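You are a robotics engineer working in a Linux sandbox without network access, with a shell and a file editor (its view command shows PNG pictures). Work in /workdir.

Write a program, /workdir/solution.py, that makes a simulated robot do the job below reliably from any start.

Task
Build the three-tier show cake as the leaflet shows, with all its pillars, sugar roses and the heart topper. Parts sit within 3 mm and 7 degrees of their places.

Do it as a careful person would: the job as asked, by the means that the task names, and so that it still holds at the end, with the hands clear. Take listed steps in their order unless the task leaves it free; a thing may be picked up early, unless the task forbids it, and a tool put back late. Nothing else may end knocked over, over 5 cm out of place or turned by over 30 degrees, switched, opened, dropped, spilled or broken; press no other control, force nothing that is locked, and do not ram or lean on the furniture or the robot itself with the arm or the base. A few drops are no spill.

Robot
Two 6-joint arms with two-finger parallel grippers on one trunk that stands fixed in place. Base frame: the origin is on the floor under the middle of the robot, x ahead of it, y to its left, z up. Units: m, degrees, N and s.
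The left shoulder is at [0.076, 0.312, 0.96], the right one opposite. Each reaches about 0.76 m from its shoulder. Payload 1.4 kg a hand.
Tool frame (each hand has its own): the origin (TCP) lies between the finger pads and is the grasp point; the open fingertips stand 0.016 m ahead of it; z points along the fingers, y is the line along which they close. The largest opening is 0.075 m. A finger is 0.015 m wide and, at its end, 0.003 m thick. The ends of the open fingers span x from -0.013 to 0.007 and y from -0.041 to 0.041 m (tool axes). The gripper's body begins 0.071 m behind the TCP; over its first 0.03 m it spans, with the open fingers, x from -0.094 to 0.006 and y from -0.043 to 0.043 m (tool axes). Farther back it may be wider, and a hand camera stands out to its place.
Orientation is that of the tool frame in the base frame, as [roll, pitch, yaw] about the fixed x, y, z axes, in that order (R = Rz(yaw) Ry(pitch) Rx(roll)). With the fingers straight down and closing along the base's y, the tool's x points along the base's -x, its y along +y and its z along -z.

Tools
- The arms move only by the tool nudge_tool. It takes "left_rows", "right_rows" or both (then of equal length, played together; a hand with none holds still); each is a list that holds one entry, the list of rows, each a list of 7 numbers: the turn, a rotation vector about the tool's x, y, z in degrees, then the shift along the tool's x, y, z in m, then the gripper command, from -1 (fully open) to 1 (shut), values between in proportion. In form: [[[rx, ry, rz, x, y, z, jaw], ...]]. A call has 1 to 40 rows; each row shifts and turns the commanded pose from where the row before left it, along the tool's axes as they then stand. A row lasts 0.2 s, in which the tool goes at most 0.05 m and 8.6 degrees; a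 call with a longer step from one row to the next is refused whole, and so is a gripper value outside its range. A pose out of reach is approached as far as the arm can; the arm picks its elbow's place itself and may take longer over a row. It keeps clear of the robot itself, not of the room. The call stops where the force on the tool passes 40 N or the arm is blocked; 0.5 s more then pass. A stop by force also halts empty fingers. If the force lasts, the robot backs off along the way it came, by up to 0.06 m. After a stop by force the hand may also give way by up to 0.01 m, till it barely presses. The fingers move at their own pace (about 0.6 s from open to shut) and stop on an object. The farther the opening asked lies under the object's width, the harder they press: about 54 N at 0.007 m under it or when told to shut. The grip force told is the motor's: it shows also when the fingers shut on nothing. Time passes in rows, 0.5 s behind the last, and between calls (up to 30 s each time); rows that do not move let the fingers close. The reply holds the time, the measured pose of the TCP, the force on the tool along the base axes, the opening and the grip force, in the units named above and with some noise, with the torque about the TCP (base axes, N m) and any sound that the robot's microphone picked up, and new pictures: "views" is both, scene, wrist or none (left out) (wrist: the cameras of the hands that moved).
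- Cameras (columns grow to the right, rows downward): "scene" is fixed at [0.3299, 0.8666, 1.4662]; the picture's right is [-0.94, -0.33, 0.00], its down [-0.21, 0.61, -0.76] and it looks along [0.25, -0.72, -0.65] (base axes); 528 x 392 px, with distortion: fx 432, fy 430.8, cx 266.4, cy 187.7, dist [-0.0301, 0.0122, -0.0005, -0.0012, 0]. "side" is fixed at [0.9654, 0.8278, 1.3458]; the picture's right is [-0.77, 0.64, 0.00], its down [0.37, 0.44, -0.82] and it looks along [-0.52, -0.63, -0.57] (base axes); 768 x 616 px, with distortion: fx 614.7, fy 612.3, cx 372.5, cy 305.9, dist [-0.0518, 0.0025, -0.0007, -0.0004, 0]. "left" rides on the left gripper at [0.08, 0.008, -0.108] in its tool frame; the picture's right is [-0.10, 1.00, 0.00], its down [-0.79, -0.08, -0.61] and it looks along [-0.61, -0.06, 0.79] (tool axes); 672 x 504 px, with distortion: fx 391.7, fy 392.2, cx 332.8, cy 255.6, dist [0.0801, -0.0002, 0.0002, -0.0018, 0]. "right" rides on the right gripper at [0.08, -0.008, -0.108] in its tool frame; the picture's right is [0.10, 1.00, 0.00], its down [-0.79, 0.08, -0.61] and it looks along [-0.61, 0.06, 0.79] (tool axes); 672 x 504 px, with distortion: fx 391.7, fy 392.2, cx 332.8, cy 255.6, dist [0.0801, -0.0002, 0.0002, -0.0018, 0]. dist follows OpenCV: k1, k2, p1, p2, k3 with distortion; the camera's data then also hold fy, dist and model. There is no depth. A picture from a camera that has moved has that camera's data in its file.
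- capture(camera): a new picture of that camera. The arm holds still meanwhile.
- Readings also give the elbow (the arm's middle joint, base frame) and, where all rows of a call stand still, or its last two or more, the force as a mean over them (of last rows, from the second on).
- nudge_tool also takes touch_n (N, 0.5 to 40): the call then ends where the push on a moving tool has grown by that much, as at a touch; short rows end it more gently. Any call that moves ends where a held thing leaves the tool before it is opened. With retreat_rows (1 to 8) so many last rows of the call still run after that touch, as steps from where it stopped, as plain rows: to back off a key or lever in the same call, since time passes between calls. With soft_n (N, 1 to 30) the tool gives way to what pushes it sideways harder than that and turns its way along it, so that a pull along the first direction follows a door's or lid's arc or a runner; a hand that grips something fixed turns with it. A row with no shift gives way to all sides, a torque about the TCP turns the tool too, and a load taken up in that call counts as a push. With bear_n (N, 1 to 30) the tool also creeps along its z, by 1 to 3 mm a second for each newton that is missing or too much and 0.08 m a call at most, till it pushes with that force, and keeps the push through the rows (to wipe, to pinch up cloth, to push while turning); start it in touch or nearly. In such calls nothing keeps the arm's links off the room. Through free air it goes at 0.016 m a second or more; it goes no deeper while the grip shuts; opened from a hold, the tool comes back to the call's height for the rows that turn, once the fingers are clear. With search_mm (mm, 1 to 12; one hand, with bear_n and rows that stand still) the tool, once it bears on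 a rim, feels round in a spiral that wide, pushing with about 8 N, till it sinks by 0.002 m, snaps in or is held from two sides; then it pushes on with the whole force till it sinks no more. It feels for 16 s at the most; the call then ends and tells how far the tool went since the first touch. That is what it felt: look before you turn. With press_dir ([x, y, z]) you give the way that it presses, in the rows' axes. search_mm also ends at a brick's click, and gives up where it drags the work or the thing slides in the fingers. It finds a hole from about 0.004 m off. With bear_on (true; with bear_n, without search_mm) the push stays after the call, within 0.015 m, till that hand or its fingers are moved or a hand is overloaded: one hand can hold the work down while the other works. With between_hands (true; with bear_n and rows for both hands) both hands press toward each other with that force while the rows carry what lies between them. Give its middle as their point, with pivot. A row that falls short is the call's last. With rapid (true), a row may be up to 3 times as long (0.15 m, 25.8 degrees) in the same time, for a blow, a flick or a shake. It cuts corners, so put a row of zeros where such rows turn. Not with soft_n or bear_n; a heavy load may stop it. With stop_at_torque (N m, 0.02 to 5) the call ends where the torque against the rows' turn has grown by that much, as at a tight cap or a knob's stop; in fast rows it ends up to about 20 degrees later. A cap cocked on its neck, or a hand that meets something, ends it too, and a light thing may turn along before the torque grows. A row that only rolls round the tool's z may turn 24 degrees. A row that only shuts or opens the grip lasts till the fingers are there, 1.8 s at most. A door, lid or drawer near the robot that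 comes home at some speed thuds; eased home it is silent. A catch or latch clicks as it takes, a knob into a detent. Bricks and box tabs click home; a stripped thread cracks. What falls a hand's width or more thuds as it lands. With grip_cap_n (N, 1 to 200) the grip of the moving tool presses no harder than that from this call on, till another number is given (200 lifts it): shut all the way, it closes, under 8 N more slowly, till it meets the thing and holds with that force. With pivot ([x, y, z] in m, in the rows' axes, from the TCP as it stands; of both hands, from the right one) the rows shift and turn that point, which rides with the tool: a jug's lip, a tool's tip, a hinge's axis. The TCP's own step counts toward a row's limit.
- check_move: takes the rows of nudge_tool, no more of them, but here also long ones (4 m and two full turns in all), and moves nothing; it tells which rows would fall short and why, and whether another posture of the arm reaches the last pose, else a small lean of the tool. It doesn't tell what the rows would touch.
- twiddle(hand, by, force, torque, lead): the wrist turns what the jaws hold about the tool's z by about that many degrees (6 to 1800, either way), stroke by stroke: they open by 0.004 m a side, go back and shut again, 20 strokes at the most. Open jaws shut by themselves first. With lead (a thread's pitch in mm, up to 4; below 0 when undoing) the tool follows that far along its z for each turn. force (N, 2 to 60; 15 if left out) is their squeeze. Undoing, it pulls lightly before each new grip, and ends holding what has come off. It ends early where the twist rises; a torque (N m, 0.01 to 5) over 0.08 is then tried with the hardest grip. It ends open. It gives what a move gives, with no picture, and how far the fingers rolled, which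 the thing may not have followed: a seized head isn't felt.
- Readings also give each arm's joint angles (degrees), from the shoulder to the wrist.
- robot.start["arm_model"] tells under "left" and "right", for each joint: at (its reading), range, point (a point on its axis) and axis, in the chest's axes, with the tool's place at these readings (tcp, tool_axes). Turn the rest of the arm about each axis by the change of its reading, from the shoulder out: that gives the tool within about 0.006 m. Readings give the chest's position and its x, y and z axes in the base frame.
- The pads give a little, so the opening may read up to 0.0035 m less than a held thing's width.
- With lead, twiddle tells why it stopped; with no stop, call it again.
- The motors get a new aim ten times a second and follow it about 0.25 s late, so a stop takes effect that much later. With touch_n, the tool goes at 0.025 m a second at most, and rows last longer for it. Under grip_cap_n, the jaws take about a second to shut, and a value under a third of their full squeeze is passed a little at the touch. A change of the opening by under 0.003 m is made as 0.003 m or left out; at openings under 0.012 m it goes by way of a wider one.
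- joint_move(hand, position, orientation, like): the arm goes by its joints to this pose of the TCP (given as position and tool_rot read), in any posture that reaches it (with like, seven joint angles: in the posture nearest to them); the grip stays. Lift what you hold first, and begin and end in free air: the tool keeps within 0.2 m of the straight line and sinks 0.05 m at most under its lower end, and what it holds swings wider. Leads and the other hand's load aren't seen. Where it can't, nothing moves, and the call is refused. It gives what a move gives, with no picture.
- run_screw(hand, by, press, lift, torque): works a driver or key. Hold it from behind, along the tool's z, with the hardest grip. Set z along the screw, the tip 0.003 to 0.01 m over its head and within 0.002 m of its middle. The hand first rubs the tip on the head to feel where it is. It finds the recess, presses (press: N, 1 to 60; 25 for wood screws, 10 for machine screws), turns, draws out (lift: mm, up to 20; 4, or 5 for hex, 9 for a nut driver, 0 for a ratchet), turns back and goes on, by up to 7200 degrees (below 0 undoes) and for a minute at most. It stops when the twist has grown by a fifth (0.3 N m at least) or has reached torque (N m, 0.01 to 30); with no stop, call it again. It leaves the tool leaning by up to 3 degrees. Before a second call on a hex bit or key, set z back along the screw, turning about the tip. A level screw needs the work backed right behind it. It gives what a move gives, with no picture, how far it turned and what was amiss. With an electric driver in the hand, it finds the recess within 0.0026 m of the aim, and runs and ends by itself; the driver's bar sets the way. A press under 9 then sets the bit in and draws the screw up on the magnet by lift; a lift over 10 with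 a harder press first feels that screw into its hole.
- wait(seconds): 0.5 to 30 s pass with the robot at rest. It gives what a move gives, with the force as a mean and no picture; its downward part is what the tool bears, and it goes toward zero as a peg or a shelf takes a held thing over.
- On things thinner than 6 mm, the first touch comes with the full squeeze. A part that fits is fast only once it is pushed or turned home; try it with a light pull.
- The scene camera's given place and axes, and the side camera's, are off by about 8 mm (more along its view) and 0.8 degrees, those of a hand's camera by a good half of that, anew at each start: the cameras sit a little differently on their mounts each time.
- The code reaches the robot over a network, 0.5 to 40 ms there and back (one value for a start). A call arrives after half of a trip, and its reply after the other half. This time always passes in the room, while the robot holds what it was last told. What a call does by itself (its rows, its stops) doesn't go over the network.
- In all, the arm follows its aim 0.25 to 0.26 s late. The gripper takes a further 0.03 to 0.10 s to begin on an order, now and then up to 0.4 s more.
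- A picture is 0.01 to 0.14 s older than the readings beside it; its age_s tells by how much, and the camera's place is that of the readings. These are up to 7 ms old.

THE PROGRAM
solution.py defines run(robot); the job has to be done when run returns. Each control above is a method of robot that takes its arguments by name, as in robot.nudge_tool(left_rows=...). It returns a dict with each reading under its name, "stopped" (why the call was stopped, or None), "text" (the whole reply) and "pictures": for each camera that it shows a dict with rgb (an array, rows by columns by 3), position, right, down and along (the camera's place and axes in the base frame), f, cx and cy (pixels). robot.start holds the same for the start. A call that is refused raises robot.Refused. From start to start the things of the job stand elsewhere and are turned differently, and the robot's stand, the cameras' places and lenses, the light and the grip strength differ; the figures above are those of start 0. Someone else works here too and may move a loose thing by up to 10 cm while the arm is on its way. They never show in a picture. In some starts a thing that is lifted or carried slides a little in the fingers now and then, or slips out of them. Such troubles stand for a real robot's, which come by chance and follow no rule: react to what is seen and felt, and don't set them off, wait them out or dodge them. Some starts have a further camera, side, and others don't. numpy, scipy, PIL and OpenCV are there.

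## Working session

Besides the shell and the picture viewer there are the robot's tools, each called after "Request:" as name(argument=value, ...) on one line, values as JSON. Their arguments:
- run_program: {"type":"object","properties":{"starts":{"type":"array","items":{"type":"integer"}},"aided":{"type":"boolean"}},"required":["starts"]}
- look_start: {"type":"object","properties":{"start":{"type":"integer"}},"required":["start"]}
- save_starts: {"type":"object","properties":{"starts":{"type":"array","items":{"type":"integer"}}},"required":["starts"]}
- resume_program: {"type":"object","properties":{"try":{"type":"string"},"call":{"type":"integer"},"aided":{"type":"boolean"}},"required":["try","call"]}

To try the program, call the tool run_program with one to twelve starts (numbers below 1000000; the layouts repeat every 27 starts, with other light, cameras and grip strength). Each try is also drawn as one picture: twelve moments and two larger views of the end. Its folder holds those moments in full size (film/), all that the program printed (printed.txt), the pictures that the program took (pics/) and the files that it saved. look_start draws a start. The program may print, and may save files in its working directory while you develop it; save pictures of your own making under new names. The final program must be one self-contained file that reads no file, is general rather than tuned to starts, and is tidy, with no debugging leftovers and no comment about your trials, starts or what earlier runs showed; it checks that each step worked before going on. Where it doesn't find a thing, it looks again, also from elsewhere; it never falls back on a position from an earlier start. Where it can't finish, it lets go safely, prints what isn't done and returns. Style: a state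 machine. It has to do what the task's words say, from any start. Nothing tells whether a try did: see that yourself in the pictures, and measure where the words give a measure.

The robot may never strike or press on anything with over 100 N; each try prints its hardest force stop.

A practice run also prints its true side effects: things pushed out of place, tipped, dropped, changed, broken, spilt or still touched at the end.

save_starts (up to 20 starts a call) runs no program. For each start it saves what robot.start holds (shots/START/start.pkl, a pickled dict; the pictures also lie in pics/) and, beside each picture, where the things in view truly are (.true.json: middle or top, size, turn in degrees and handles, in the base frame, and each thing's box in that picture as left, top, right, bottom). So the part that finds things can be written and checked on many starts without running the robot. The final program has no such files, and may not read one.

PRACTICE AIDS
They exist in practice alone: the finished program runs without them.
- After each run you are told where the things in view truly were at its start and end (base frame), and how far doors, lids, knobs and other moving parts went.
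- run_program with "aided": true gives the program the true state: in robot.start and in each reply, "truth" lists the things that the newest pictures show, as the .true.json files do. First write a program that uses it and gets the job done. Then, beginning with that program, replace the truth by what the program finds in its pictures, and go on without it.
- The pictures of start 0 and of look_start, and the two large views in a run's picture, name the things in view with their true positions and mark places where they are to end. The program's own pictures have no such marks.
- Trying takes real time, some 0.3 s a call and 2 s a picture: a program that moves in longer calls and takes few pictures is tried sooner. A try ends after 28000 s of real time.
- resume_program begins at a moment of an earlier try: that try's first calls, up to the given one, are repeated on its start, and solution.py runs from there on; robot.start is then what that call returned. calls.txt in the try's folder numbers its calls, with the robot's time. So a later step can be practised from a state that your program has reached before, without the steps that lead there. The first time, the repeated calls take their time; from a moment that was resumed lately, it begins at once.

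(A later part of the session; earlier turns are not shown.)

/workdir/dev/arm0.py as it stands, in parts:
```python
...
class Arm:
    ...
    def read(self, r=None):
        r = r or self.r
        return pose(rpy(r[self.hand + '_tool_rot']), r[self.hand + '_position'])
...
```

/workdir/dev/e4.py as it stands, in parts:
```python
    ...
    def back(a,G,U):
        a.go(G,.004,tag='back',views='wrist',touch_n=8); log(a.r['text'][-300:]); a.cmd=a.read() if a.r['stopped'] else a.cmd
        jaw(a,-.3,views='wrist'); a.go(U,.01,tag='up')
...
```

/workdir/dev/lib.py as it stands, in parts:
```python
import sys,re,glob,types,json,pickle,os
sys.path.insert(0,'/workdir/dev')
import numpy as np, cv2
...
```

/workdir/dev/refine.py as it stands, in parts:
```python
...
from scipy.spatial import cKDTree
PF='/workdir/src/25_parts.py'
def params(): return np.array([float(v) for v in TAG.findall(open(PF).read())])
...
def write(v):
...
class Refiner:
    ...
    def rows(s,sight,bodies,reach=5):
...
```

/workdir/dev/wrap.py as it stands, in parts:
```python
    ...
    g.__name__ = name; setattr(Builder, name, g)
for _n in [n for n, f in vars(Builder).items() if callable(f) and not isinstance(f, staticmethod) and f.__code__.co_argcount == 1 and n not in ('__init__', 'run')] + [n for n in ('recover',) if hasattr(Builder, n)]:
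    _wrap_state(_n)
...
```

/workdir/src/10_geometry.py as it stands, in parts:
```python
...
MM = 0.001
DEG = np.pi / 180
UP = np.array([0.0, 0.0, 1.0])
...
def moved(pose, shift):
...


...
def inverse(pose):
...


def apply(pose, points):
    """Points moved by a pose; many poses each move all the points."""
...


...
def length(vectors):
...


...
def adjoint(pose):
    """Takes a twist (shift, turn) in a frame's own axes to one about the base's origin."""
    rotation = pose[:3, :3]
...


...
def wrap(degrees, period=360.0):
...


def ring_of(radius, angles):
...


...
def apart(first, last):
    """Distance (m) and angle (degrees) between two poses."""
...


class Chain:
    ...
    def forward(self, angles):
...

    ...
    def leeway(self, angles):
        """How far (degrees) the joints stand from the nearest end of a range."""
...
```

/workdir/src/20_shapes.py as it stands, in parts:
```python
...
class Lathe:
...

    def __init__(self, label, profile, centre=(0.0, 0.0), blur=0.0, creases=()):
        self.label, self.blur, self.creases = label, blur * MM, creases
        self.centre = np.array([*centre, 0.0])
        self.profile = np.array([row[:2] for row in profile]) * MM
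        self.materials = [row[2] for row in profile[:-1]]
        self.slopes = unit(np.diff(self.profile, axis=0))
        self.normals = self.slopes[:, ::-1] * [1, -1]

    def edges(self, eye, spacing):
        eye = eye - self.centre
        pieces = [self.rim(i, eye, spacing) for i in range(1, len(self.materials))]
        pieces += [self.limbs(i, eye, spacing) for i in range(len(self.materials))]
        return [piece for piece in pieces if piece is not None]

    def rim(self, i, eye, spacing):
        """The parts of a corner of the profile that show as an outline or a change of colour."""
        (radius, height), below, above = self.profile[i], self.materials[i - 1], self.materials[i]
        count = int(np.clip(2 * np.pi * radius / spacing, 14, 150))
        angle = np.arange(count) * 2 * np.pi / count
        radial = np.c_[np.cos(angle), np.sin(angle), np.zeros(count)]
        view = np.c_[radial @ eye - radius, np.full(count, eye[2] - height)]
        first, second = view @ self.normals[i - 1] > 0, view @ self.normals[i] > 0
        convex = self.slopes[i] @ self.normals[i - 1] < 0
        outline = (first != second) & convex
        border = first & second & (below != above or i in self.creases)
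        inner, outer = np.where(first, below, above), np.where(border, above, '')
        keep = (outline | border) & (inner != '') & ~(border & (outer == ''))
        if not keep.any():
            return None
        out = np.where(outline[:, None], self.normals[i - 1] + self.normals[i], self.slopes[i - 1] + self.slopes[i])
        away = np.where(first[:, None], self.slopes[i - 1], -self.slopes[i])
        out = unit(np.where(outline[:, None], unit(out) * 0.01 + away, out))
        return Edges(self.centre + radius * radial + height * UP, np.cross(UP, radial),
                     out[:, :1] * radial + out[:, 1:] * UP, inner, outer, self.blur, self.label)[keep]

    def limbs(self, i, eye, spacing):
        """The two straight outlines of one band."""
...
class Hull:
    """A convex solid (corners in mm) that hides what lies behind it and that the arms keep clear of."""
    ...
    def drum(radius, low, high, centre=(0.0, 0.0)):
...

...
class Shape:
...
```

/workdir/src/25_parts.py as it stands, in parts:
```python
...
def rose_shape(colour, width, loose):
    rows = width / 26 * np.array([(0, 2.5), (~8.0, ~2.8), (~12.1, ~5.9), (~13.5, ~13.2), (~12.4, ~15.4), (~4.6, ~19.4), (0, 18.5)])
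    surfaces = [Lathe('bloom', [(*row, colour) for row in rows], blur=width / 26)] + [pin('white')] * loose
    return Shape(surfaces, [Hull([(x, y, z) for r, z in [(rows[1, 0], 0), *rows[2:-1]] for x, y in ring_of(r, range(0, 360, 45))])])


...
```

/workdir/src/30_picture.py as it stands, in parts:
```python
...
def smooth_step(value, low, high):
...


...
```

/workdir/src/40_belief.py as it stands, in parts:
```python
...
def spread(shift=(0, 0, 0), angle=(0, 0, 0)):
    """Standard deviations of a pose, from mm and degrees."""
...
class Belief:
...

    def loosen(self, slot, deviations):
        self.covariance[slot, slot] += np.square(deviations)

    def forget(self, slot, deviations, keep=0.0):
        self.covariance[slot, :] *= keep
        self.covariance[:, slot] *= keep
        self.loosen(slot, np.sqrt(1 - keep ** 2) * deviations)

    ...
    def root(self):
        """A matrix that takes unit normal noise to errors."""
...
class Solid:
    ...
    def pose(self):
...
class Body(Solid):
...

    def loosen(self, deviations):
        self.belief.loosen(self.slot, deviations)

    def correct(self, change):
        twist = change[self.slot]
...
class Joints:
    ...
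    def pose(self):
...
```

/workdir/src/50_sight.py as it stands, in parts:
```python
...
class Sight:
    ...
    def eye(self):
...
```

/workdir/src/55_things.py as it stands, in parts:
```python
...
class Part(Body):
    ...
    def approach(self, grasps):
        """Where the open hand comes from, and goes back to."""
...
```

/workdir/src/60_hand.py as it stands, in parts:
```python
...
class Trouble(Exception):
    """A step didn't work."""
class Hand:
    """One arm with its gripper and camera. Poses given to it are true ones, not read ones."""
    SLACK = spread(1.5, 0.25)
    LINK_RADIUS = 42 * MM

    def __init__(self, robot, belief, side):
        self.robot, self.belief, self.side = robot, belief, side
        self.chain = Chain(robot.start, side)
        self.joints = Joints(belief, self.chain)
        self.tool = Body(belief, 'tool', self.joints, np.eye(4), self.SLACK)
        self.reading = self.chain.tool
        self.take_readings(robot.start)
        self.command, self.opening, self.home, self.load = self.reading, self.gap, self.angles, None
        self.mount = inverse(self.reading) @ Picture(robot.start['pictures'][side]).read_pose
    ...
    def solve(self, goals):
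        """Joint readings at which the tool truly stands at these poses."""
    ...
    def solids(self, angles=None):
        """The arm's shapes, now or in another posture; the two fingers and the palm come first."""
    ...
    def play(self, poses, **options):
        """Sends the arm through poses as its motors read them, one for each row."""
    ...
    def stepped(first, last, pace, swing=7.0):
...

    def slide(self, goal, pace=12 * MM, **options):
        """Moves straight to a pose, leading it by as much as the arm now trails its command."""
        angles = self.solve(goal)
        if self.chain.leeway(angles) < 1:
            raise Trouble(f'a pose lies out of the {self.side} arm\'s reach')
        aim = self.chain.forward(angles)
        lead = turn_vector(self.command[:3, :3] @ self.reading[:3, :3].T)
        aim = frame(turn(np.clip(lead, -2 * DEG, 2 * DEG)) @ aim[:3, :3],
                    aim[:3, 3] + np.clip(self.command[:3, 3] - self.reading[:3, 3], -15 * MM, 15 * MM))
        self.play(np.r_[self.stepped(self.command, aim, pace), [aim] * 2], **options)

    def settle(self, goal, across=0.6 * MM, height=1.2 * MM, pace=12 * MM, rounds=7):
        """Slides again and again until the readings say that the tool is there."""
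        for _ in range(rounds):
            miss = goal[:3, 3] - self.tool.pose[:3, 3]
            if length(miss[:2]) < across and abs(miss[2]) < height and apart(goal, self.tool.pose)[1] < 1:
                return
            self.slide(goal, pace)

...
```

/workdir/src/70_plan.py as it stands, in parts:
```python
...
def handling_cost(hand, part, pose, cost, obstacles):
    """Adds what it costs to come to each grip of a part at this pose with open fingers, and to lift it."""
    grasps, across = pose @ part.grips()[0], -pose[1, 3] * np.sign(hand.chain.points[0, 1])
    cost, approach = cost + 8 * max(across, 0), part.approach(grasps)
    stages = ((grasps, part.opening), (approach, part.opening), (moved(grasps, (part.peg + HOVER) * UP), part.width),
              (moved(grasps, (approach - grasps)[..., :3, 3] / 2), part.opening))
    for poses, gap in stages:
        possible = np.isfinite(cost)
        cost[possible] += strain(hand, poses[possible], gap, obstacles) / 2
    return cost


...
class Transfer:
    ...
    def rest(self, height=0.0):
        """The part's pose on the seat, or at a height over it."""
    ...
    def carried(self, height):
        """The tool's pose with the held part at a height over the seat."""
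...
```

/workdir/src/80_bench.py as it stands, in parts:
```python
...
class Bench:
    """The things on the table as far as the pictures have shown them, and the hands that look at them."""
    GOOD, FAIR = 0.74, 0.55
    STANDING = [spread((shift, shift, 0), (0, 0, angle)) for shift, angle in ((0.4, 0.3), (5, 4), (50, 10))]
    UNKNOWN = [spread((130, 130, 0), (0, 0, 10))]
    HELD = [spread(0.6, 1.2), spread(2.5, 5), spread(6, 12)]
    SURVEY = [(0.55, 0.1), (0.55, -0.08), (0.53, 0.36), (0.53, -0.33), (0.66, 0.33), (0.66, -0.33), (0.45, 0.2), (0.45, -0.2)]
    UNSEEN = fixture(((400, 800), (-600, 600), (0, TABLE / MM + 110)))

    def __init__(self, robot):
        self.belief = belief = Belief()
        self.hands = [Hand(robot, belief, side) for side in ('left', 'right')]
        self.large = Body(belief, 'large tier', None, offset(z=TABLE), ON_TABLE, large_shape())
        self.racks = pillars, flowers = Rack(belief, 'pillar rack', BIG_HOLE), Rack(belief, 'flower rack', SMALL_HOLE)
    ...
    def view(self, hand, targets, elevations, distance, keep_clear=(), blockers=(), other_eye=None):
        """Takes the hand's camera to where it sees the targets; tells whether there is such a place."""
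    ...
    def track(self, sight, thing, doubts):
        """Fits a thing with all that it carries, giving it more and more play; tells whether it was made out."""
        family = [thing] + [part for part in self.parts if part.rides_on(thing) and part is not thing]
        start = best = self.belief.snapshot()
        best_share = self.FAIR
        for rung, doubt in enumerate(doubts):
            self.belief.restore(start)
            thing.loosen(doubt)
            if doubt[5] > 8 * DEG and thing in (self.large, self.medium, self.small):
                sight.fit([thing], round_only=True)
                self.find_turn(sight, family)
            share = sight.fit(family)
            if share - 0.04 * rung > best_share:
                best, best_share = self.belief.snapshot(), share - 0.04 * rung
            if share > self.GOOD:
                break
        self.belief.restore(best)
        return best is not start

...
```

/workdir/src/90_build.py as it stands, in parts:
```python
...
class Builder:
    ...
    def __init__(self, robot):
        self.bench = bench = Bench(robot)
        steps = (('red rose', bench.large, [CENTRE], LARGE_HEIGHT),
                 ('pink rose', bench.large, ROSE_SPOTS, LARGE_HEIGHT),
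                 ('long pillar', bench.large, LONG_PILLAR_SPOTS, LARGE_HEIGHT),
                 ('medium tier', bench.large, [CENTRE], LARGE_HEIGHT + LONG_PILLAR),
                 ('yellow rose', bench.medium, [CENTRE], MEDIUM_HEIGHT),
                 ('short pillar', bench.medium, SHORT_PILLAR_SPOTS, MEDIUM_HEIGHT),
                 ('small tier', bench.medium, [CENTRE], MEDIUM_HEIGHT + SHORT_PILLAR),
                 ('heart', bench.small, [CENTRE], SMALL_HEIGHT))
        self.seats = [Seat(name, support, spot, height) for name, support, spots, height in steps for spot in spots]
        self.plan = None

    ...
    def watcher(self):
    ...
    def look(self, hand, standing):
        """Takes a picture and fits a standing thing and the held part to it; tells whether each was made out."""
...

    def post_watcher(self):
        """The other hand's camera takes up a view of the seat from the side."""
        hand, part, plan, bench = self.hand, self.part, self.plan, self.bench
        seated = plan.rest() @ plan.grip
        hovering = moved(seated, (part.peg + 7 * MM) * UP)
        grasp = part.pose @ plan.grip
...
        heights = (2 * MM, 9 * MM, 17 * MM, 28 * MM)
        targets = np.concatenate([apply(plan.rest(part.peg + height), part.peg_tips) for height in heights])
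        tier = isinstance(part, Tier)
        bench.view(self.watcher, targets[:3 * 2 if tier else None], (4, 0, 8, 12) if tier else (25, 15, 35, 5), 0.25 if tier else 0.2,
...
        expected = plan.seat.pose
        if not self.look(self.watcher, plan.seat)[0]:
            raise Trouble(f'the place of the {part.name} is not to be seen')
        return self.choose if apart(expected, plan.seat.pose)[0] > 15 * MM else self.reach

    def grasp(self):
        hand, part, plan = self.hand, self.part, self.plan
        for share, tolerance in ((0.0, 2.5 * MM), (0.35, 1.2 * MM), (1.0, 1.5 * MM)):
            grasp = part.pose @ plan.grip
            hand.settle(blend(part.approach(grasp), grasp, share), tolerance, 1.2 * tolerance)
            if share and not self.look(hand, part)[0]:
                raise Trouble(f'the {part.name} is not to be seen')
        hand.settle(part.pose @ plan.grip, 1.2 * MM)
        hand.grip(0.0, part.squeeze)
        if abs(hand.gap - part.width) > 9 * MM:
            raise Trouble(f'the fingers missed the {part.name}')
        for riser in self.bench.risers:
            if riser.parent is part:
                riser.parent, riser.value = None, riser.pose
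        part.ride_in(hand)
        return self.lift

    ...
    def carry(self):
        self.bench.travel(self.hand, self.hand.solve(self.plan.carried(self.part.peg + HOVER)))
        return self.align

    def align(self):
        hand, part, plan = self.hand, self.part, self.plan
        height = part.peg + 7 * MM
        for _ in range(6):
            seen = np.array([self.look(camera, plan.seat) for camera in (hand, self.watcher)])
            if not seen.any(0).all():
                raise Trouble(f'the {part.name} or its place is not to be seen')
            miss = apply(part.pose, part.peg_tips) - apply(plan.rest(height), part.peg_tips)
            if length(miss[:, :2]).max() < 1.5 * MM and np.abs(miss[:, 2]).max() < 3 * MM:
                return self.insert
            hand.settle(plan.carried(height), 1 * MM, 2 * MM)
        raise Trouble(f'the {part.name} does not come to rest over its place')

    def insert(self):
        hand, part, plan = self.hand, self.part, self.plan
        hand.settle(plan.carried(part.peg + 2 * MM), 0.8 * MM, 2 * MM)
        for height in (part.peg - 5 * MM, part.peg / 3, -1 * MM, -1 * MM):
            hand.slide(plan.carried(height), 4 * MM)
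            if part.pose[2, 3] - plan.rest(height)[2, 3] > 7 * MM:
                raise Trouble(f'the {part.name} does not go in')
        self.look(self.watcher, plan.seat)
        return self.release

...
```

```bash
cd /workdir && python3 - <<'E'
def sub(p,*pairs):
    p='/workdir/src/'+p; s=open(p).read()
    for a,b in zip(pairs[::2],pairs[1::2]):
        assert a in s,(p,a); s=s.replace(a,b)
    open(p,'w').write(s)
open('/workdir/dev/edit.py','w').write('''def sub(p,*pairs):
    p='/workdir/'+(p if '/' in p else 'src/'+p); s=open(p).read()
    for a,b in zip(pairs[::2],pairs[1::2]):
        assert a in s,(p,a); s=s.replace(a,b)
    open(p,'w').write(s)
def cut(p,first,last,new):
    p='/workdir/'+(p if '/' in p else 'src/'+p); s=open(p).read(); a=s.index(first); b=s.index(last,a) if last else len(s)
    open(p,'w').write(s[:a]+new+s[b:])
''')
import sys; sys.path.insert(0,'/workdir/dev'); from edit import *
cut('60_hand.py','    def slide(','    def settle(','''    def slide(self, goal, pace=12 * MM, **options):
        """Moves straight to a pose, leading each joint by as much as its friction holds it back."""
        angles = self.solve(goal)
        if self.chain.leeway(angles) < -4:
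            raise Trouble(f'a pose lies out of the {self.side} arm\\'s reach')
        way, lead = np.sign(angles - self.angles), np.nan_to_num(self.chain.solve(self.command) - self.angles)
        needed = way * np.clip(way * lead, self.FRICTION, 2 * DEG)
        lead = lead + (needed - lead) * smooth_step(np.abs(angles - self.angles), 0.04 * DEG, 0.2 * DEG)
        aim = self.chain.forward(np.clip(angles + lead, self.chain.low - 4 * DEG, self.chain.high))
        self.play(np.r_[self.stepped(self.command, aim, pace), [aim] * 2], **options)

''')
sub('60_hand.py',"    LINK_RADIUS = 42 * MM\n","    LINK_RADIUS = 42 * MM\n    FRICTION = np.radians([0.12, 0.4, 0.15, 0.2, 0.25, 0.15])\n")
sub('70_plan.py',"cost + 8 * max(across, 0)","cost + 100 * max(across, 0) ** 2")
sub('20_shapes.py',"""    def __init__(self, label, profile, centre=(0.0, 0.0), blur=0.0, creases=()):
        self.label, self.blur, self.creases = label, blur * MM, creases
""","""    def __init__(self, label, profile, centre=(0.0, 0.0), blur=0.0):
        self.label, self.blur, self.density = label, blur * MM, 2 if label == 'peg' else 1
""","(below != above or i in self.creases)","(below != above)","[self.limbs(i, eye, spacing) for","[self.limbs(i, eye, spacing / self.density) for")
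sub('25_parts.py',"""    return Shape(surfaces, [Hull([(x, y, z) for r, z in [(rows[1, 0], 0), *rows[2:-1]] for x, y in ring_of(r, range(0, 360, 45))])])""",
"""    bloom = Hull([(x, y, z) for r, z in rows[1:-1] for x, y in ring_of(r, range(0, 360, 45))])
    return Shape(surfaces, [bloom, Hull.drum(0.42 * width, -1.5, 1.5)])""")
sub('40_belief.py',"""    def loosen(self, slot, deviations):
        self.covariance[slot, slot] += np.square(deviations)
""","""    def loosen(self, slot, root):
        self.covariance[np.ix_(slot, slot)] += root @ root.T
""","self.loosen(slot, np.sqrt(1 - keep ** 2) * deviations)","self.loosen(slot, np.diag(np.sqrt(1 - keep ** 2) * deviations))",
"""    def loosen(self, deviations):
        self.belief.loosen(self.slot, deviations)
""","""    def loosen(self, deviations):
        \"\"\"Adds doubt: along its parent's axes if it has a parent, else along its own.\"\"\"
        self.belief.loosen(self.slot, (adjoint(inverse(self.value)) if self.parent else np.eye(6)) * deviations)
""")
sub('80_bench.py',"GOOD, FAIR = 0.74, 0.55","GOOD, FAIR = 0.7, 0.52","HELD = [spread(0.6, 1.2), spread(2.5, 5), spread(6, 12)]",
"HELD = [spread((0.3, 0.1, 0.3), (0.5, 0.8, 0.4)), spread((3, 0.5, 3), (4, 7, 2)), spread((8, 1, 8), (8, 20, 6))]","0.04 * rung","0.09 * rung")
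cut('90_build.py','    def post_watcher(','    def grasp(','''    def watch(self):
        """The other hand's camera takes up a view of the seat from the side."""
        hand, part, plan = self.hand, self.part, self.plan
        seated, grasp = plan.rest() @ plan.grip, part.pose @ plan.grip
        hovering = moved(seated, (part.peg + 7 * MM) * UP)
        future = [hand.solids(hand.solve(pose)) for pose in (hovering, seated, part.approach(seated), grasp, part.approach(grasp))]
        heights, elevations, distance = ((2, 9), (4, 0, 8, 12), 0.25) if isinstance(part, Tier) else ((2, 9, 17, 26), (25, 15, 35, 5), 0.2)
        targets = np.concatenate([apply(plan.rest(part.peg + height * MM), part.peg_tips) for height in heights])
        self.bench.view(self.watcher, targets, elevations, distance, sum(future, []), future[0], (hovering @ hand.camera.value)[:3, 3])
        self.post = self.watcher.angles

    def post_watcher(self):
        self.watch()
        expected = self.plan.seat.pose
        if not self.look(self.watcher, self.plan.seat)[0]:
            raise Trouble(f'the place of the {self.part.name} is not to be seen')
        return self.choose if apart(expected, self.plan.seat.pose)[0] > 15 * MM else self.reach

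''')
sub('90_build.py',"""HOVER)))
        return self.align""","""HOVER)))
        if length(self.watcher.angles - self.post) > 0.05:
            self.watch()
        return self.align""","for camera in (hand, self.watcher)","for camera in (self.watcher, hand)","self.plan = None","self.plan = self.post = None",
"""        for height in (part.peg - 5 * MM, part.peg / 3, -1 * MM, -1 * MM):
            hand.slide(plan.carried(height), 4 * MM)
            if part.pose[2, 3] - plan.rest(height)[2, 3] > 7 * MM:
                raise Trouble(f'the {part.name} does not go in')
""","""        for height in (part.peg - 6 * MM, part.peg / 3, -1.5 * MM):
            for _ in range(3):
                hand.slide(plan.carried(height), 4 * MM)
                above = part.pose[2, 3] - plan.rest(height)[2, 3]
                if above < 2.5 * MM:
                    break
            if above > 3.5 * MM:
                raise Trouble(f'the {part.name} does not go in')
""")
sub('dev/wrap.py',"n not in ('__init__', 'run')","n not in ('__init__', 'run', 'watch')")
E
dev/build.sh dev/wrap.py
```

```text
(no output)
```

Request:
run_program(starts=[2,10,20], aided=true)

```text
start 2: the program ran to its end; ended at 153 s after 117 calls; force stops 0; side effects: show pink2 is still touched; picture: runs/012_start2/film.png
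truly, at the start (base frame, m): large dummy tier middle [0.568, 0.03, 0.783], turned -89.0 degrees; medium dummy tier middle [0.486, 0.44, 0.803], turned -77.0 degrees; small dummy tier middle [0.601, -0.324, 0.798], turned -71.0 degrees; long pillar middle [0.444, 0.264, 0.794], turned 91.0 degrees; short pillar middle [0.445, 0.208, 0.786], turned 91.0 degrees; long pillar middle [0.502, 0.265, 0.794], turned 91.0 degrees; short pillar middle [0.503, 0.209, 0.786], turned 91.0 degrees; long pillar middle [0.56, 0.266, 0.794], turned 91.0 degrees; short pillar middle [0.561, 0.21, 0.786], turned 91.0 degrees; pink sugar rose middle [0.482, -0.202, 0.774], turned -119.0 degrees; pink sugar rose middle [0.538, -0.145, 0.774], turned 141.0 degrees; pink sugar rose middle [0.598, -0.199, 0.774], turned -19.0 degrees; red sugar rose middle [0.48, -0.146, 0.778], turned 91.0 degrees; yellow sugar rose middle [0.54, -0.201, 0.774], turned -69.0 degrees; heart topper middle [0.596, -0.143, 0.793], turned -89.0 degrees; wooden riser middle [0.486, 0.44, 0.758], turned 78.0 degrees
truly, at the end (base frame, m): large dummy tier middle [0.568, 0.03, 0.783], turned -89.0 degrees; medium dummy tier middle [0.486, 0.44, 0.803], turned -77.0 degrees; small dummy tier middle [0.601, -0.324, 0.798], turned -71.0 degrees; long pillar middle [0.444, 0.264, 0.794], turned 91.0 degrees; short pillar middle [0.445, 0.208, 0.786], turned 91.0 degrees; long pillar middle [0.502, 0.265, 0.794], turned 91.0 degrees; short pillar middle [0.503, 0.209, 0.786], turned 91.0 degrees; long pillar middle [0.56, 0.266, 0.794], turned 91.0 degrees; short pillar middle [0.561, 0.21, 0.786], turned 91.0 degrees; pink sugar rose middle [0.607, 0.098, 0.825], turned -105.0 degrees; pink sugar rose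 middle [0.613, -0.036, 0.847], turned 140.0 degrees; pink sugar rose middle [0.598, -0.199, 0.774], turned -19.0 degrees; red sugar rose middle [0.569, 0.03, 0.829], turned 89.0 degrees; yellow sugar rose middle [0.54, -0.201, 0.774], turned -69.0 degrees; heart topper middle [0.596, -0.143, 0.793], turned -89.0 degrees; flower rack middle [0.539, -0.173, 0.758], turned -89.0 degrees
the pink rose does not go in
placed 2/14, 117 calls, 42 pictures, 193 s

start 10: the program ran to its end; ended at 275 s after 206 calls; force stops 0; side effects: show long2 is still touched; picture: runs/012_start10/film.png
truly, at the start (base frame, m): large dummy tier middle [0.542, 0.033, 0.783], turned -97.0 degrees; medium dummy tier middle [0.635, 0.406, 0.803], turned -96.0 degrees; small dummy tier middle [0.523, -0.341, 0.798], turned -74.0 degrees; long pillar middle [0.472, 0.273, 0.794], turned 90.0 degrees; short pillar middle [0.472, 0.217, 0.786], turned 90.0 degrees; long pillar middle [0.53, 0.273, 0.794], turned 90.0 degrees; short pillar middle [0.53, 0.217, 0.786], turned 90.0 degrees; long pillar middle [0.588, 0.273, 0.794], turned 90.0 degrees; short pillar middle [0.588, 0.217, 0.786], turned 90.0 degrees; pink sugar rose middle [0.463, -0.211, 0.774], turned -119.0 degrees; pink sugar rose middle [0.521, -0.154, 0.774], turned 141.0 degrees; pink sugar rose middle [0.579, -0.209, 0.774], turned -19.0 degrees; red sugar rose middle [0.463, -0.155, 0.778], turned 91.0 degrees; yellow sugar rose middle [0.521, -0.21, 0.774], turned -69.0 degrees; heart topper middle [0.579, -0.153, 0.793], turned -89.0 degrees; wooden riser middle [0.523, -0.341, 0.758], turned 81.0 degrees
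truly, at the end (base frame, m): large dummy tier middle [0.542, 0.033, 0.783], turned -97.0 degrees; medium dummy tier middle [0.635, 0.406, 0.803], turned -96.0 degrees; small dummy tier middle [0.523, -0.341, 0.798], turned -74.0 degrees; long pillar middle [0.588, 0.027, 0.845], turned 83.0 degrees; short pillar middle [0.472, 0.217, 0.786], turned 90.0 degrees; long pillar middle [0.53, 0.273, 0.839], turned 90.0 degrees; short pillar middle [0.53, 0.217, 0.786], turned 90.0 degrees; long pillar middle [0.588, 0.273, 0.794], turned 90.0 degrees; short pillar middle [0.588, 0.217, 0.786], turned 90.0 degrees; pink sugar rose middle [0.59, 0.096, 0.825], turned -132.0 degrees; pink sugar rose middle [0.573, -0.038, 0.825], turned 135.0 degrees; pink sugar rose middle [0.465, 0.042, 0.825], turned -30.0 degrees; red sugar rose middle [0.542, 0.034, 0.829], turned 80.0 degrees; yellow sugar rose middle [0.521, -0.21, 0.774], turned -69.0 degrees; heart topper middle [0.578, -0.153, 0.793], turned -89.0 degrees; pillar rack middle [0.53, 0.245, 0.758], turned -90.0 degrees
the long pillar is not to be seen in the hand
placed 5/14, 206 calls, 68 pictures, 369 s

start 20: the program ran to its end; ended at 431 s after 350 calls; force stops 0; side effects: show mid is still touched; picture: runs/012_start20/film.png
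truly, at the start (base frame, m): large dummy tier middle [0.53, 0.033, 0.783], turned -94.0 degrees; medium dummy tier middle [0.531, 0.406, 0.803], turned -84.0 degrees; small dummy tier middle [0.644, -0.371, 0.798], turned -34.0 degrees; long pillar middle [0.472, 0.273, 0.794], turned 90.0 degrees; short pillar middle [0.472, 0.217, 0.786], turned 90.0 degrees; long pillar middle [0.53, 0.273, 0.794], turned 90.0 degrees; short pillar middle [0.53, 0.217, 0.786], turned 90.0 degrees; long pillar middle [0.588, 0.273, 0.794], turned 90.0 degrees; short pillar middle [0.588, 0.217, 0.786], turned 90.0 degrees; pink sugar rose middle [0.48, -0.204, 0.774], turned -118.0 degrees; pink sugar rose middle [0.536, -0.146, 0.774], turned 142.0 degrees; pink sugar rose middle [0.596, -0.2, 0.774], turned -18.0 degrees; red sugar rose middle [0.478, -0.148, 0.778], turned 92.0 degrees; yellow sugar rose middle [0.538, -0.202, 0.774], turned -68.0 degrees; heart topper middle [0.594, -0.144, 0.793], turned -88.0 degrees; pillar rack middle [0.53, 0.245, 0.758], turned -90.0 degrees
truly, at the end (base frame, m): large dummy tier middle [0.54, -0.006, 0.783], turned -93.0 degrees; medium dummy tier middle [0.545, 0.002, 0.92], turned -89.0 degrees; small dummy tier middle [0.644, -0.371, 0.798], turned -34.0 degrees; long pillar middle [0.585, -0.01, 0.845], turned 90.0 degrees; short pillar middle [0.472, 0.217, 0.786], turned 90.0 degrees; long pillar middle [0.52, 0.032, 0.847], turned 76.0 degrees; short pillar middle [0.53, 0.217, 0.786], turned 90.0 degrees; long pillar middle [0.514, -0.047, 0.847], turned 46.0 degrees; short pillar middle [0.588, 0.217, 0.786], turned 90.0 degrees; pink sugar rose middle [0.582, 0.059, 0.825], turned -127.0 degrees; pink sugar rose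 middle [0.575, -0.075, 0.825], turned 138.0 degrees; pink sugar rose middle [0.462, -0.001, 0.825], turned -22.0 degrees; red sugar rose middle [0.54, -0.005, 0.829], turned 91.0 degrees; yellow sugar rose middle [0.54, -0.211, 0.774], turned -68.0 degrees; heart topper middle [0.595, -0.154, 0.793], turned -88.0 degrees; flower rack middle [0.539, -0.185, 0.758], turned -88.0 degrees
the left arm stopped: it lags behind
placed 7/14, 350 calls, 101 pictures, 679 s
```

```bash
cd /workdir; cat > dev/tail.sh <<'E'
#!/bin/bash
# tail.sh run pattern [filter]: log from the last match of pattern on
f=$(ls -d /workdir/runs/$1*|head -1)/log.txt; n=$(grep -n "$2" $f | tail -${4:-1} | head -1 | cut -d: -f1); tail -n +$n $f | grep -v "${3:-^$}" | sed -E 's/ [0-9.]+s$//; s/^ +/ /' | cut -c1-165
E
chmod +x dev/tail.sh; dev/tail.sh 012_start2 "== align"; echo; dev/tail.sh 012_start10 "== grasp" ; echo; dev/tail.sh 012_start20 "== choose"
```

```text
== align [165s c97] 
 pic35 L large tier: ok 0.92 moved 0.1mm 0.1deg at [565.2, 25.8, 740.0] yaw 0.5 
 pic35 L pink rose: ok 0.73 moved 0.7mm 0.2deg at [604.6, -42.8, 869.9] yaw 0.7 inhand [11.7, 0.0, 19.5] lean 0.3 
 pic36 R large tier: ok 1.00 moved 1.3mm 0.2deg at [565.0, 26.0, 740.0] yaw 0.5 
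 pic36 R pink rose: ok 0.94 moved 0.3mm 0.1deg at [604.3, -43.7, 869.6] yaw 0.6 inhand [12.1, -0.1, 18.9] lean 0.2 
 c100 R rows 4 at [599.4, -42.4, 876.2] lead [0.4, 1.3, -4.7] gap 24.4 sq 30 F [0.0, -0.0, 0.0]
 c101 R rows 3 at [601.4, -40.1, 876.4] lead [-0.1, -0.1, -3.1] gap 24.4 sq 29 F [6.0, 2.0, 1.0]
 c102 R rows 3 at [599.7, -42.1, 875.0] lead [2.1, 0.4, 6.6] gap 24.4 sq 30 F [2.0, 2.0, -0.0]
 c103 R rows 3 at [601.0, -41.9, 878.8] lead [1.4, 0.5, 5.6] gap 24.4 sq 30 F [-0.0, -0.0, -1.0]
 settle 4 calls miss [-0.1, 0.4, -0.7] 0.1deg
 pic37 L large tier: ok 0.92 moved 0.1mm 0.1deg at [565.0, 26.0, 740.0] yaw 0.5 
 pic37 L pink rose: ok 0.70 0.79 moved 3.5mm 5.3deg at [601.8, -40.9, 855.4] yaw 1.7 inhand [15.0, 0.9, 17.8] lean 5.2 
 pic38 R large tier: ok 0.92 moved 1.1mm 0.1deg at [565.3, 25.9, 740.0] yaw 0.6 
 pic38 R pink rose: ok 0.81 moved 1.2mm 2.7deg at [602.2, -41.5, 856.5] yaw 0.2 inhand [13.5, -0.1, 18.1] lean 4.2 
 c106 R rows 3 at [600.5, -42.2, 876.4] lead [1.1, 1.1, 5.9] gap 24.4 sq 29 F [-2.0, -2.0, -1.0]
 settle 1 calls miss [0.5, 0.7, 1.8] 0.3deg
 pic39 L large tier: ok 0.94 moved 0.1mm 0.0deg at [565.2, 26.1, 740.0] yaw 0.5 
 pic39 L pink rose: ok 0.73 moved 0.1mm 0.3deg at [604.5, -42.1, 854.3] yaw 0.7 inhand [13.5, -0.1, 18.1] lean 0.3 
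 pic40 R large tier: ok 0.86 moved 0.7mm 0.1deg at [565.1, 26.3, 740.0] yaw 0.6 
 pic40 R pink rose: ok 0.81 moved 0.4mm 0.6deg at [604.7, -42.5, 855.1] yaw 0.6 inhand [13.2, -0.2, 18.1] lean 0.3 
 c109 R rows 3 at [600.2, -40.2, 878.3] lead [0.1, 0.9, -1.2] gap 24.4 sq 30 F [-1.0, -2.0, 0.0]
 c110 R rows 3 at [600.8, -41.0, 878.7] lead [0.2, 0.0, -0.6] gap 24.4 sq 29 F [-1.0, -0.0, -0.0]
 settle 2 calls miss [-0.1, -0.1, -0.7] 0.2deg
 pic41 L large tier: ok 0.95 moved 0.2mm 0.0deg at [565.2, 26.2, 740.0] yaw 0.6 
 pic41 L pink rose: ok 0.70 0.67 0.61 moved 1.2mm 1.2deg at [604.3, -40.7, 855.7] yaw 0.5 inhand [13.8, -0.1, 18.1] lean 1.4 
 pic42 R large tier: ok 0.89 moved 0.9mm 0.1deg at [565.2, 26.1, 740.0] yaw 0.5 
 pic42 R pink rose: ok 0.79 moved 0.5mm 0.3deg at [604.2, -40.4, 856.8] yaw 0.5 inhand [13.6, -0.2, 18.2] lean 1.4 
 truth [0.61, -0.036, 0.856] 141.0 tilt 3 [0.834, 0.877]
== insert [185s c112] 
 c113 R rows 3 at [599.6, -42.4, 870.8] lead [1.8, 0.6, 4.9] gap 24.4 sq 30 F [2.0, 1.0, 0.0]
 c114 R rows 3 at [600.3, -41.5, 873.7] lead [0.5, -0.2, -1.2] gap 24.4 sq 29 F [-1.0, -1.0, -0.0]
 settle 2 calls miss [0.1, 0.1, -0.4] 0.0deg
 c115 R rows 5 at [601.7, -41.3, 869.8] lead [-1.7, -0.9, -8.9] gap 24.4 sq 29 F [-2.0, -2.0, 2.0]
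 c116 R rows 4 at [601.8, -41.0, 869.6] lead [-3.1, -1.3, -13.1] gap 24.4 sq 30 F [-3.0, -2.0, 2.0]
 c117 R rows 4 at [601.8, -40.9, 869.2] lead [-4.7, -1.4, -17.0] gap 24.4 sq 29 F [-2.0, -2.0, 2.0]
END 2

== grasp [354s c197] 
 settle 0 calls miss [-0.7, 2.2, 1.5] 0.7deg
 c198 L rows 4 at [508.9, 282.1, 844.7] lead [-1.6, 0.4, -3.1] gap 43.7 sq 0 F [-0.0, -0.0, 1.0]
 c199 L rows 3 at [511.2, 281.4, 848.4] lead [-0.4, -0.2, 0.8] gap 43.7 sq 0 F [-1.0, -0.0, 0.0]
 settle 2 calls miss [-0.8, -0.3, -0.7] 0.4deg
 pic66 L pillar rack: ok 0.74 moved 0.4mm 0.1deg at [522.6, 253.2, 740.0] yaw 0.6 [('short pillar', 0.53)]
 c201 L rows 5 at [522.4, 281.5, 819.9] lead [1.2, -0.5, -0.9] gap 43.7 sq 0 F [-2.0, 0.0, 0.0]
 settle 1 calls miss [-0.9, -0.3, -0.1] 0.2deg
 pic67 L pillar rack: ok 0.71 moved 0.6mm 0.2deg at [522.6, 253.3, 740.0] yaw 0.7 
 settle 0 calls miss [-1.1, -0.1, -0.5] 0.2deg
 c203 L rows 3 at [523.2, 281.0, 819.5] lead [0.4, -0.4, -0.4] gap 21.3 sq 34 F [-0.0, 1.0, 1.0]
 truth [0.53, 0.273, 0.794] 90.0 tilt 1 [0.75, 0.838]
== lift [363s c203] 
 c204 L rows 5 at [523.6, 281.0, 831.4] lead [0.6, -0.3, 4.8] gap 21.3 sq 33 F [-0.0, -0.0, -1.0]
 c205 L rows 7 at [523.9, 281.2, 864.6] lead [0.6, -0.4, 5.4] gap 21.3 sq 34 F [-0.0, 1.0, -2.0]
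 pic68 L long pillar: FAIL 0.45 0.29 moved 0.0mm 0.0deg at [522.9, 281.4, 821.3] yaw 0.7 inhand [31.0, 0.4, 30.5] lean 0.1 [('long pillar', 0.29)]
END 5

== choose [474s c278] 
== post_watcher [475s c278] 
 c279 R rows 5 at [530.3, -83.7, 923.5] lead [2.8, -1.5, -4.2] gap 75.1 sq 0 F [-2.0, -1.0, 0.0]
 pic87 R large tier: ok 0.83 moved 0.9mm 0.1deg at [543.7, 29.9, 740.0] yaw -3.6 
== reach [478s c280] medium tier left tilt 71 cost 0.0 seat medium tier
 c281 L rows 22 at [442.5, 448.1, 825.1] lead [-0.3, -1.4, -3.4] gap 74.5 sq 0 F [-1.0, 0.0, 0.0]
 pic88 L medium tier: ok 0.90 moved 0.9mm 0.3deg at [545.6, 404.8, 776.0] yaw 6.2 
== grasp [486s c282] 
 c283 L rows 3 at [441.2, 447.8, 821.3] lead [-0.3, -1.7, -3.2] gap 74.5 sq 0 F [2.0, 1.0, -2.0]
 settle 1 calls miss [0.9, -1.6, 0.7] 0.5deg
 c284 L rows 4 at [455.9, 441.4, 818.4] lead [0.5, -0.4, -3.3] gap 74.5 sq 0 F [-0.0, -0.0, 0.0]
 c285 L rows 3 at [455.2, 440.8, 817.6] lead [-0.8, -1.6, -3.9] gap 74.5 sq 0 F [0.0, 0.0, 1.0]
 settle 2 calls miss [-0.4, -0.2, -0.4] 0.2deg
 pic89 L medium tier: ok 0.87 moved 0.5mm 0.0deg at [545.7, 404.7, 776.0] yaw 6.2 
 c287 L rows 5 at [478.5, 431.3, 811.3] lead [0.4, -1.6, -6.5] gap 74.8 sq 0 F [-1.0, 0.0, 0.0]
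 c288 L rows 3 at [479.4, 431.3, 811.1] lead [-0.9, -3.0, -9.5] gap 74.8 sq 0 F [-2.0, -1.0, 1.0]
 c289 L rows 3 at [479.5, 430.9, 810.6] lead [-2.1, -3.8, -11.7] gap 74.8 sq 1 F [-1.0, 1.0, 2.0]
 c290 L rows 3 at [479.1, 431.2, 810.7] lead [-2.9, -5.0, -14.0] gap 74.8 sq 1 F [0.0, 1.0, 3.0]
 c291 L rows 3 at [479.2, 431.1, 810.6] lead [-3.8, -6.1, -16.2] gap 74.8 sq 1 F [0.0, 0.0, 3.0]
 c292 L rows 3 at [479.2, 430.8, 810.6] lead [-4.9, -7.4, -17.9] gap 74.8 sq 2 F [-0.0, 2.0, 4.0]
 c293 L rows 3 at [479.1, 430.8, 810.6] lead [-5.3, -7.9, -19.6] gap 75.1 sq 2 F [1.0, 1.0, 4.0]
 settle 7 calls miss [-0.6, -0.7, -2.3] 0.4deg
 pic90 L medium tier: ok 0.86 moved 4.2mm 0.1deg at [546.6, 404.2, 776.0] yaw 6.1 
 c295 L rows 3 at [481.1, 430.3, 811.3] lead [-1.0, -2.9, -16.3] gap 74.8 sq 1 F [-3.0, 0.0, 3.0]
 c296 L rows 3 at [481.0, 429.9, 811.7] lead [-0.8, -2.5, -10.6] gap 74.8 sq 1 F [-1.0, 2.0, 1.0]
 c297 L rows 3 at [481.0, 429.8, 811.6] lead [-3.1, -3.8, -13.0] gap 74.8 sq 1 F [-1.0, 2.0, 2.0]
 c298 L rows 3 at [480.6, 430.1, 812.1] lead [-5.0, -4.7, -16.1] gap 74.8 sq 2 F [2.0, 2.0, 1.0]
 c299 L rows 3 at [480.2, 429.3, 811.5] lead [-6.0, -5.5, -17.8] gap 74.8 sq 2 F [1.0, 0.0, 3.0]
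 c300 L rows 3 at [480.2, 429.4, 811.5] lead [-6.6, -4.9, -19.8] gap 74.8 sq 2 F [0.0, 1.0, 4.0]
 c301 L rows 3 at [481.4, 429.9, 811.4] lead [-7.3, -3.9, -21.4] gap 74.8 sq 2 F [-1.0, 1.0, 5.0]
 settle 7 calls miss [-2.0, -0.4, -3.0] 0.9deg
 c302 L rows 3 at [481.3, 429.8, 811.9] lead [-7.2, -3.8, -21.9] gap 73.4 sq 32 F [-1.0, 1.0, 4.0]
 truth [0.536, 0.403, 0.803] -83.0 tilt 0 [0.765, 0.842]
== lift [517s c302] 
 c303 L rows 5 at [480.9, 429.1, 817.2] lead [-1.9, 0.7, -8.7] gap 72.1 sq 30 F [0.0, 0.0, 0.0]
 c304 L rows 7 at [475.5, 426.1, 829.6] lead [3.6, 1.8, 11.0] gap 69.7 sq 31 F [1.0, -0.0, -4.0]
 pic91 L medium tier: ok 0.89 moved 8.8mm 7.8deg at [542.1, 400.5, 782.8] yaw 10.0 inhand [-6.0, 19.1, 82.5] lean 9.3 
 truth [0.533, 0.398, 0.809] -82.0 tilt 9 [0.755, 0.863]
== carry [524s c305] 
 c306 L rows 23 at [476.6, 75.6, 937.3] lead [4.4, -4.4, 15.4] gap 69.0 sq 32 F [-1.0, 0.0, -1.0]
== align [536s c306] 
 pic92 R large tier: ok 0.25 0.82 moved 31.6mm 0.3deg at [549.3, -1.0, 740.0] yaw -3.9 [('long pillar', 0.36)]
 pic92 R medium tier: ok 0.94 moved 2.9mm 2.1deg at [538.2, 36.6, 896.0] yaw -4.5 inhand [-6.1, 20.5, 82.0] lean 4.7 
 pic93 L large tier: ok 0.93 moved 1.0mm 0.6deg at [549.4, -1.0, 740.0] yaw -4.3 
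 pic93 L medium tier: ok 0.91 moved 0.8mm 0.4deg at [538.6, 35.3, 896.2] yaw -4.9 inhand [-5.5, 20.8, 82.5] lean 5.0 
 c309 L rows 5 at [481.6, 46.9, 930.3] lead [6.6, -8.4, 19.9] gap 69.0 sq 33 F [-2.0, 3.0, -0.0]
 c310 L rows 3 at [483.1, 45.0, 931.3] lead [6.1, -12.3, 29.0] gap 69.0 sq 33 F [-5.0, 5.0, -5.0]
 c311 L rows 3 at [483.9, 43.8, 931.5] lead [4.5, -14.7, 33.5] gap 69.0 sq 33 F [-3.0, 4.0, -2.0]
 c312 L rows 3 at [484.1, 43.0, 931.7] lead [2.3, -16.1, 34.7] gap 69.0 sq 33 F [-2.0, 4.0, -3.0]
 c313 L rows 3 at [483.6, 42.6, 931.8] lead [-1.6, -16.1, 31.7] gap 69.0 sq 33 F [0.0, 3.0, -4.0]
 c314 L rows 3 at [482.2, 42.7, 931.4] lead [-2.1, -15.4, 29.9] gap 69.0 sq 33 F [1.0, 3.0, -3.0]
 c315 L rows 3 at [482.4, 42.8, 931.5] lead [-0.1, -14.0, 29.1] gap 69.0 sq 32 F [-1.0, 3.0, -2.0]
 settle 7 calls miss [1.3, -2.2, 10.4] 2.7deg
 pic94 R large tier: ok 0.85 moved 2.9mm 0.1deg at [551.6, -2.4, 740.0] yaw -4.4 
 pic94 R medium tier: ok 0.93 moved 4.2mm 1.5deg at [548.2, 5.6, 892.3] yaw -2.7 inhand [-7.4, 21.2, 82.1] lean 2.8 
 pic95 L large tier: ok 0.83 moved 2.8mm 0.2deg at [551.6, -3.5, 740.0] yaw -4.3 
 pic95 L medium tier: ok 0.91 moved 0.4mm 0.3deg at [548.8, 5.2, 891.6] yaw -3.5 inhand [-6.2, 20.9, 82.5] lean 2.8 
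 c318 L rows 3 at [484.7, 43.7, 930.2] lead [-1.1, -17.5, 24.1] gap 69.0 sq 32 F [-2.0, 5.0, 0.0]
 c319 L rows 3 at [483.0, 37.3, 931.7] lead [-0.4, -16.2, 25.3] gap 68.3 sq 33 F [-2.0, 4.0, -0.0]
 c320 L rows 4 at [484.8, 38.8, 932.9] lead [5.4, -7.2, 30.5] gap 68.0 sq 31 F [-3.0, 2.0, -3.0]
 c321 L rows 3 at [483.1, 40.5, 932.4] lead [4.0, -3.5, 21.4] gap 68.0 sq 32 F [1.0, -0.0, -3.0]
 c322 L rows 3 at [483.5, 40.0, 932.9] lead [5.1, -5.1, 25.7] gap 68.0 sq 31 F [-1.0, 1.0, -3.0]
 c323 L rows 3 at [484.3, 39.4, 933.1] lead [5.2, -5.9, 25.4] gap 68.0 sq 31 F [-0.0, 1.0, -2.0]
 c324 L rows 3 at [484.3, 39.4, 933.0] lead [5.1, -6.6, 25.5] gap 68.0 sq 31 F [-0.0, 2.0, -2.0]
 settle 7 calls miss [1.4, -1.5, 8.8] 2.3deg
 pic96 R large tier: ok 0.80 moved 2.3mm 0.3deg at [552.6, -5.4, 740.0] yaw -4.0 [('long pillar', 0.0)]
 pic96 R medium tier: ok 0.95 moved 6.5mm 3.3deg at [551.3, 3.5, 892.8] yaw -1.8 inhand [-10.0, 23.4, 81.5] lean 4.2 
 pic97 L large tier: ok 0.89 moved 1.7mm 0.7deg at [552.7, -6.1, 740.0] yaw -3.6 
 pic97 L medium tier: ok 0.90 moved 3.1mm 1.9deg at [553.4, 4.8, 892.4] yaw -0.2 inhand [-12.9, 23.3, 82.1] lean 4.5 
 c327 L rows 3 at [486.6, 41.6, 928.8] lead [1.1, -10.5, 24.0] gap 68.0 sq 32 F [-3.0, 3.0, 2.0]
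 c328 L rows 3 at [486.1, 41.2, 929.7] lead [-1.1, -16.0, 32.4] gap 68.0 sq 31 F [-1.0, 3.0, -2.0]
 c329 L rows 3 at [486.7, 39.1, 930.5] lead [-2.4, -18.2, 36.0] gap 67.7 sq 31 F [-1.0, 5.0, -4.0]
 c330 L rows 3 at [486.9, 38.5, 931.5] lead [-3.2, -19.3, 37.1] gap 67.7 sq 29 F [-2.0, 4.0, -3.0]
 c331 L rows 3 at [486.7, 38.4, 931.5] lead [-5.2, -19.8, 35.1] gap 67.7 sq 30 F [-1.0, 5.0, -3.0]
 c332 L rows 3 at [486.6, 38.2, 931.6] lead [-5.8, -20.5, 35.0] gap 67.7 sq 30 F [-1.0, 4.0, -2.0]
 c333 L rows 3 at [486.8, 37.8, 931.6] lead [-6.2, -20.6, 35.0] gap 67.7 sq 29 F [-0.0, 5.0, -2.0]
 settle 7 calls miss [-1.9, -3.1, 10.1] 3.0deg
 pic98 R large tier: ok 0.83 moved 1.7mm 0.2deg at [552.7, -7.6, 740.0] yaw -3.7 [('long pillar', 0.46)]
 pic98 R medium tier: ok 0.96 moved 2.6mm 1.5deg at [554.4, 1.1, 892.6] yaw -1.2 inhand [-14.4, 24.7, 81.4] lean 3.6 
 pic99 L large tier: ok 0.74 moved 2.1mm 0.2deg at [552.7, -8.3, 740.0] yaw -3.8 [('long pillar', 0.45), ('long pillar', 0.25)]
 pic99 L medium tier: ok 0.92 moved 1.3mm 0.7deg at [555.6, 0.8, 892.8] yaw -1.1 inhand [-14.7, 24.4, 82.1] lean 3.7 
 c336 L rows 4 at [487.6, 40.9, 930.2] lead [-0.9, -12.8, 25.0] gap 67.3 sq 33 F [-2.0, 3.0, -1.0]
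 c337 L rows 3 at [487.2, 40.1, 930.4] lead [-3.6, -18.2, 31.6] gap 67.3 sq 33 F [-1.0, 5.0, -3.0]
 c338 L rows 3 at [487.6, 38.2, 930.7] lead [-6.6, -21.6, 33.7] gap 67.3 sq 33 F [-2.0, 4.0, -2.0]
 c339 L rows 3 at [487.6, 37.6, 931.0] lead [-7.5, -22.5, 32.3] gap 67.3 sq 33 F [-2.0, 5.0, -2.0]
 c340 L rows 3 at [488.0, 37.4, 930.9] lead [-7.7, -22.7, 30.1] gap 67.3 sq 32 F [-2.0, 6.0, -0.0]
 c341 L rows 3 at [488.0, 37.2, 931.0] lead [-8.1, -22.6, 29.6] gap 67.3 sq 33 F [-2.0, 6.0, -1.0]
 c342 L rows 3 at [487.9, 37.1, 931.1] lead [-9.2, -22.0, 27.6] gap 67.3 sq 33 F [-2.0, 5.0, -0.0]
 settle 7 calls miss [-3.5, -4.0, 10.4] 3.4deg
 pic100 R large tier: ok 0.87 moved 0.7mm 0.4deg at [552.1, -8.7, 740.0] yaw -4.1 
 pic100 R medium tier: ok 0.91 moved 2.2mm 1.1deg at [556.2, 0.5, 892.2] yaw -1.0 inhand [-16.0, 25.3, 81.6] lean 3.4 
 pic101 L large tier: ok 0.79 moved 0.5mm 0.2deg at [552.1, -9.1, 740.0] yaw -4.0 [('long pillar', 0.47), ('long pillar', 0.54)]
 pic101 L medium tier: ok 0.91 moved 0.6mm 0.3deg at [557.1, 0.0, 892.0] yaw -1.0 inhand [-16.2, 25.2, 82.0] lean 3.4 
 c345 L rows 4 at [488.5, 40.6, 929.9] lead [-3.0, -12.5, 24.7] gap 67.3 sq 33 F [-2.0, 3.0, -1.0]
 c346 L rows 3 at [485.1, 40.6, 929.6] lead [-9.0, -17.0, 23.4] gap 67.3 sq 33 F [2.0, 3.0, -4.0]
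 c347 L rows 3 at [485.3, 39.1, 930.1] lead [-9.1, -20.9, 28.1] gap 67.3 sq 32 F [0.0, 5.0, -3.0]
 c348 L rows 3 at [486.6, 37.9, 930.0] lead [-9.7, -23.2, 33.0] gap 67.3 sq 33 F [-0.0, 6.0, -2.0]
 c349 L rows 3 at [487.1, 37.6, 930.3] lead [-9.9, -24.5, 36.2] gap 67.3 sq 32 F [-2.0, 6.0, -2.0]
 c350 L rows 3 at [487.5, 37.0, 930.8] lead [0.0, 0.0, 0.0] gap 67.3 sq 32 F [-1.0, 6.0, -4.0]
END 7
```

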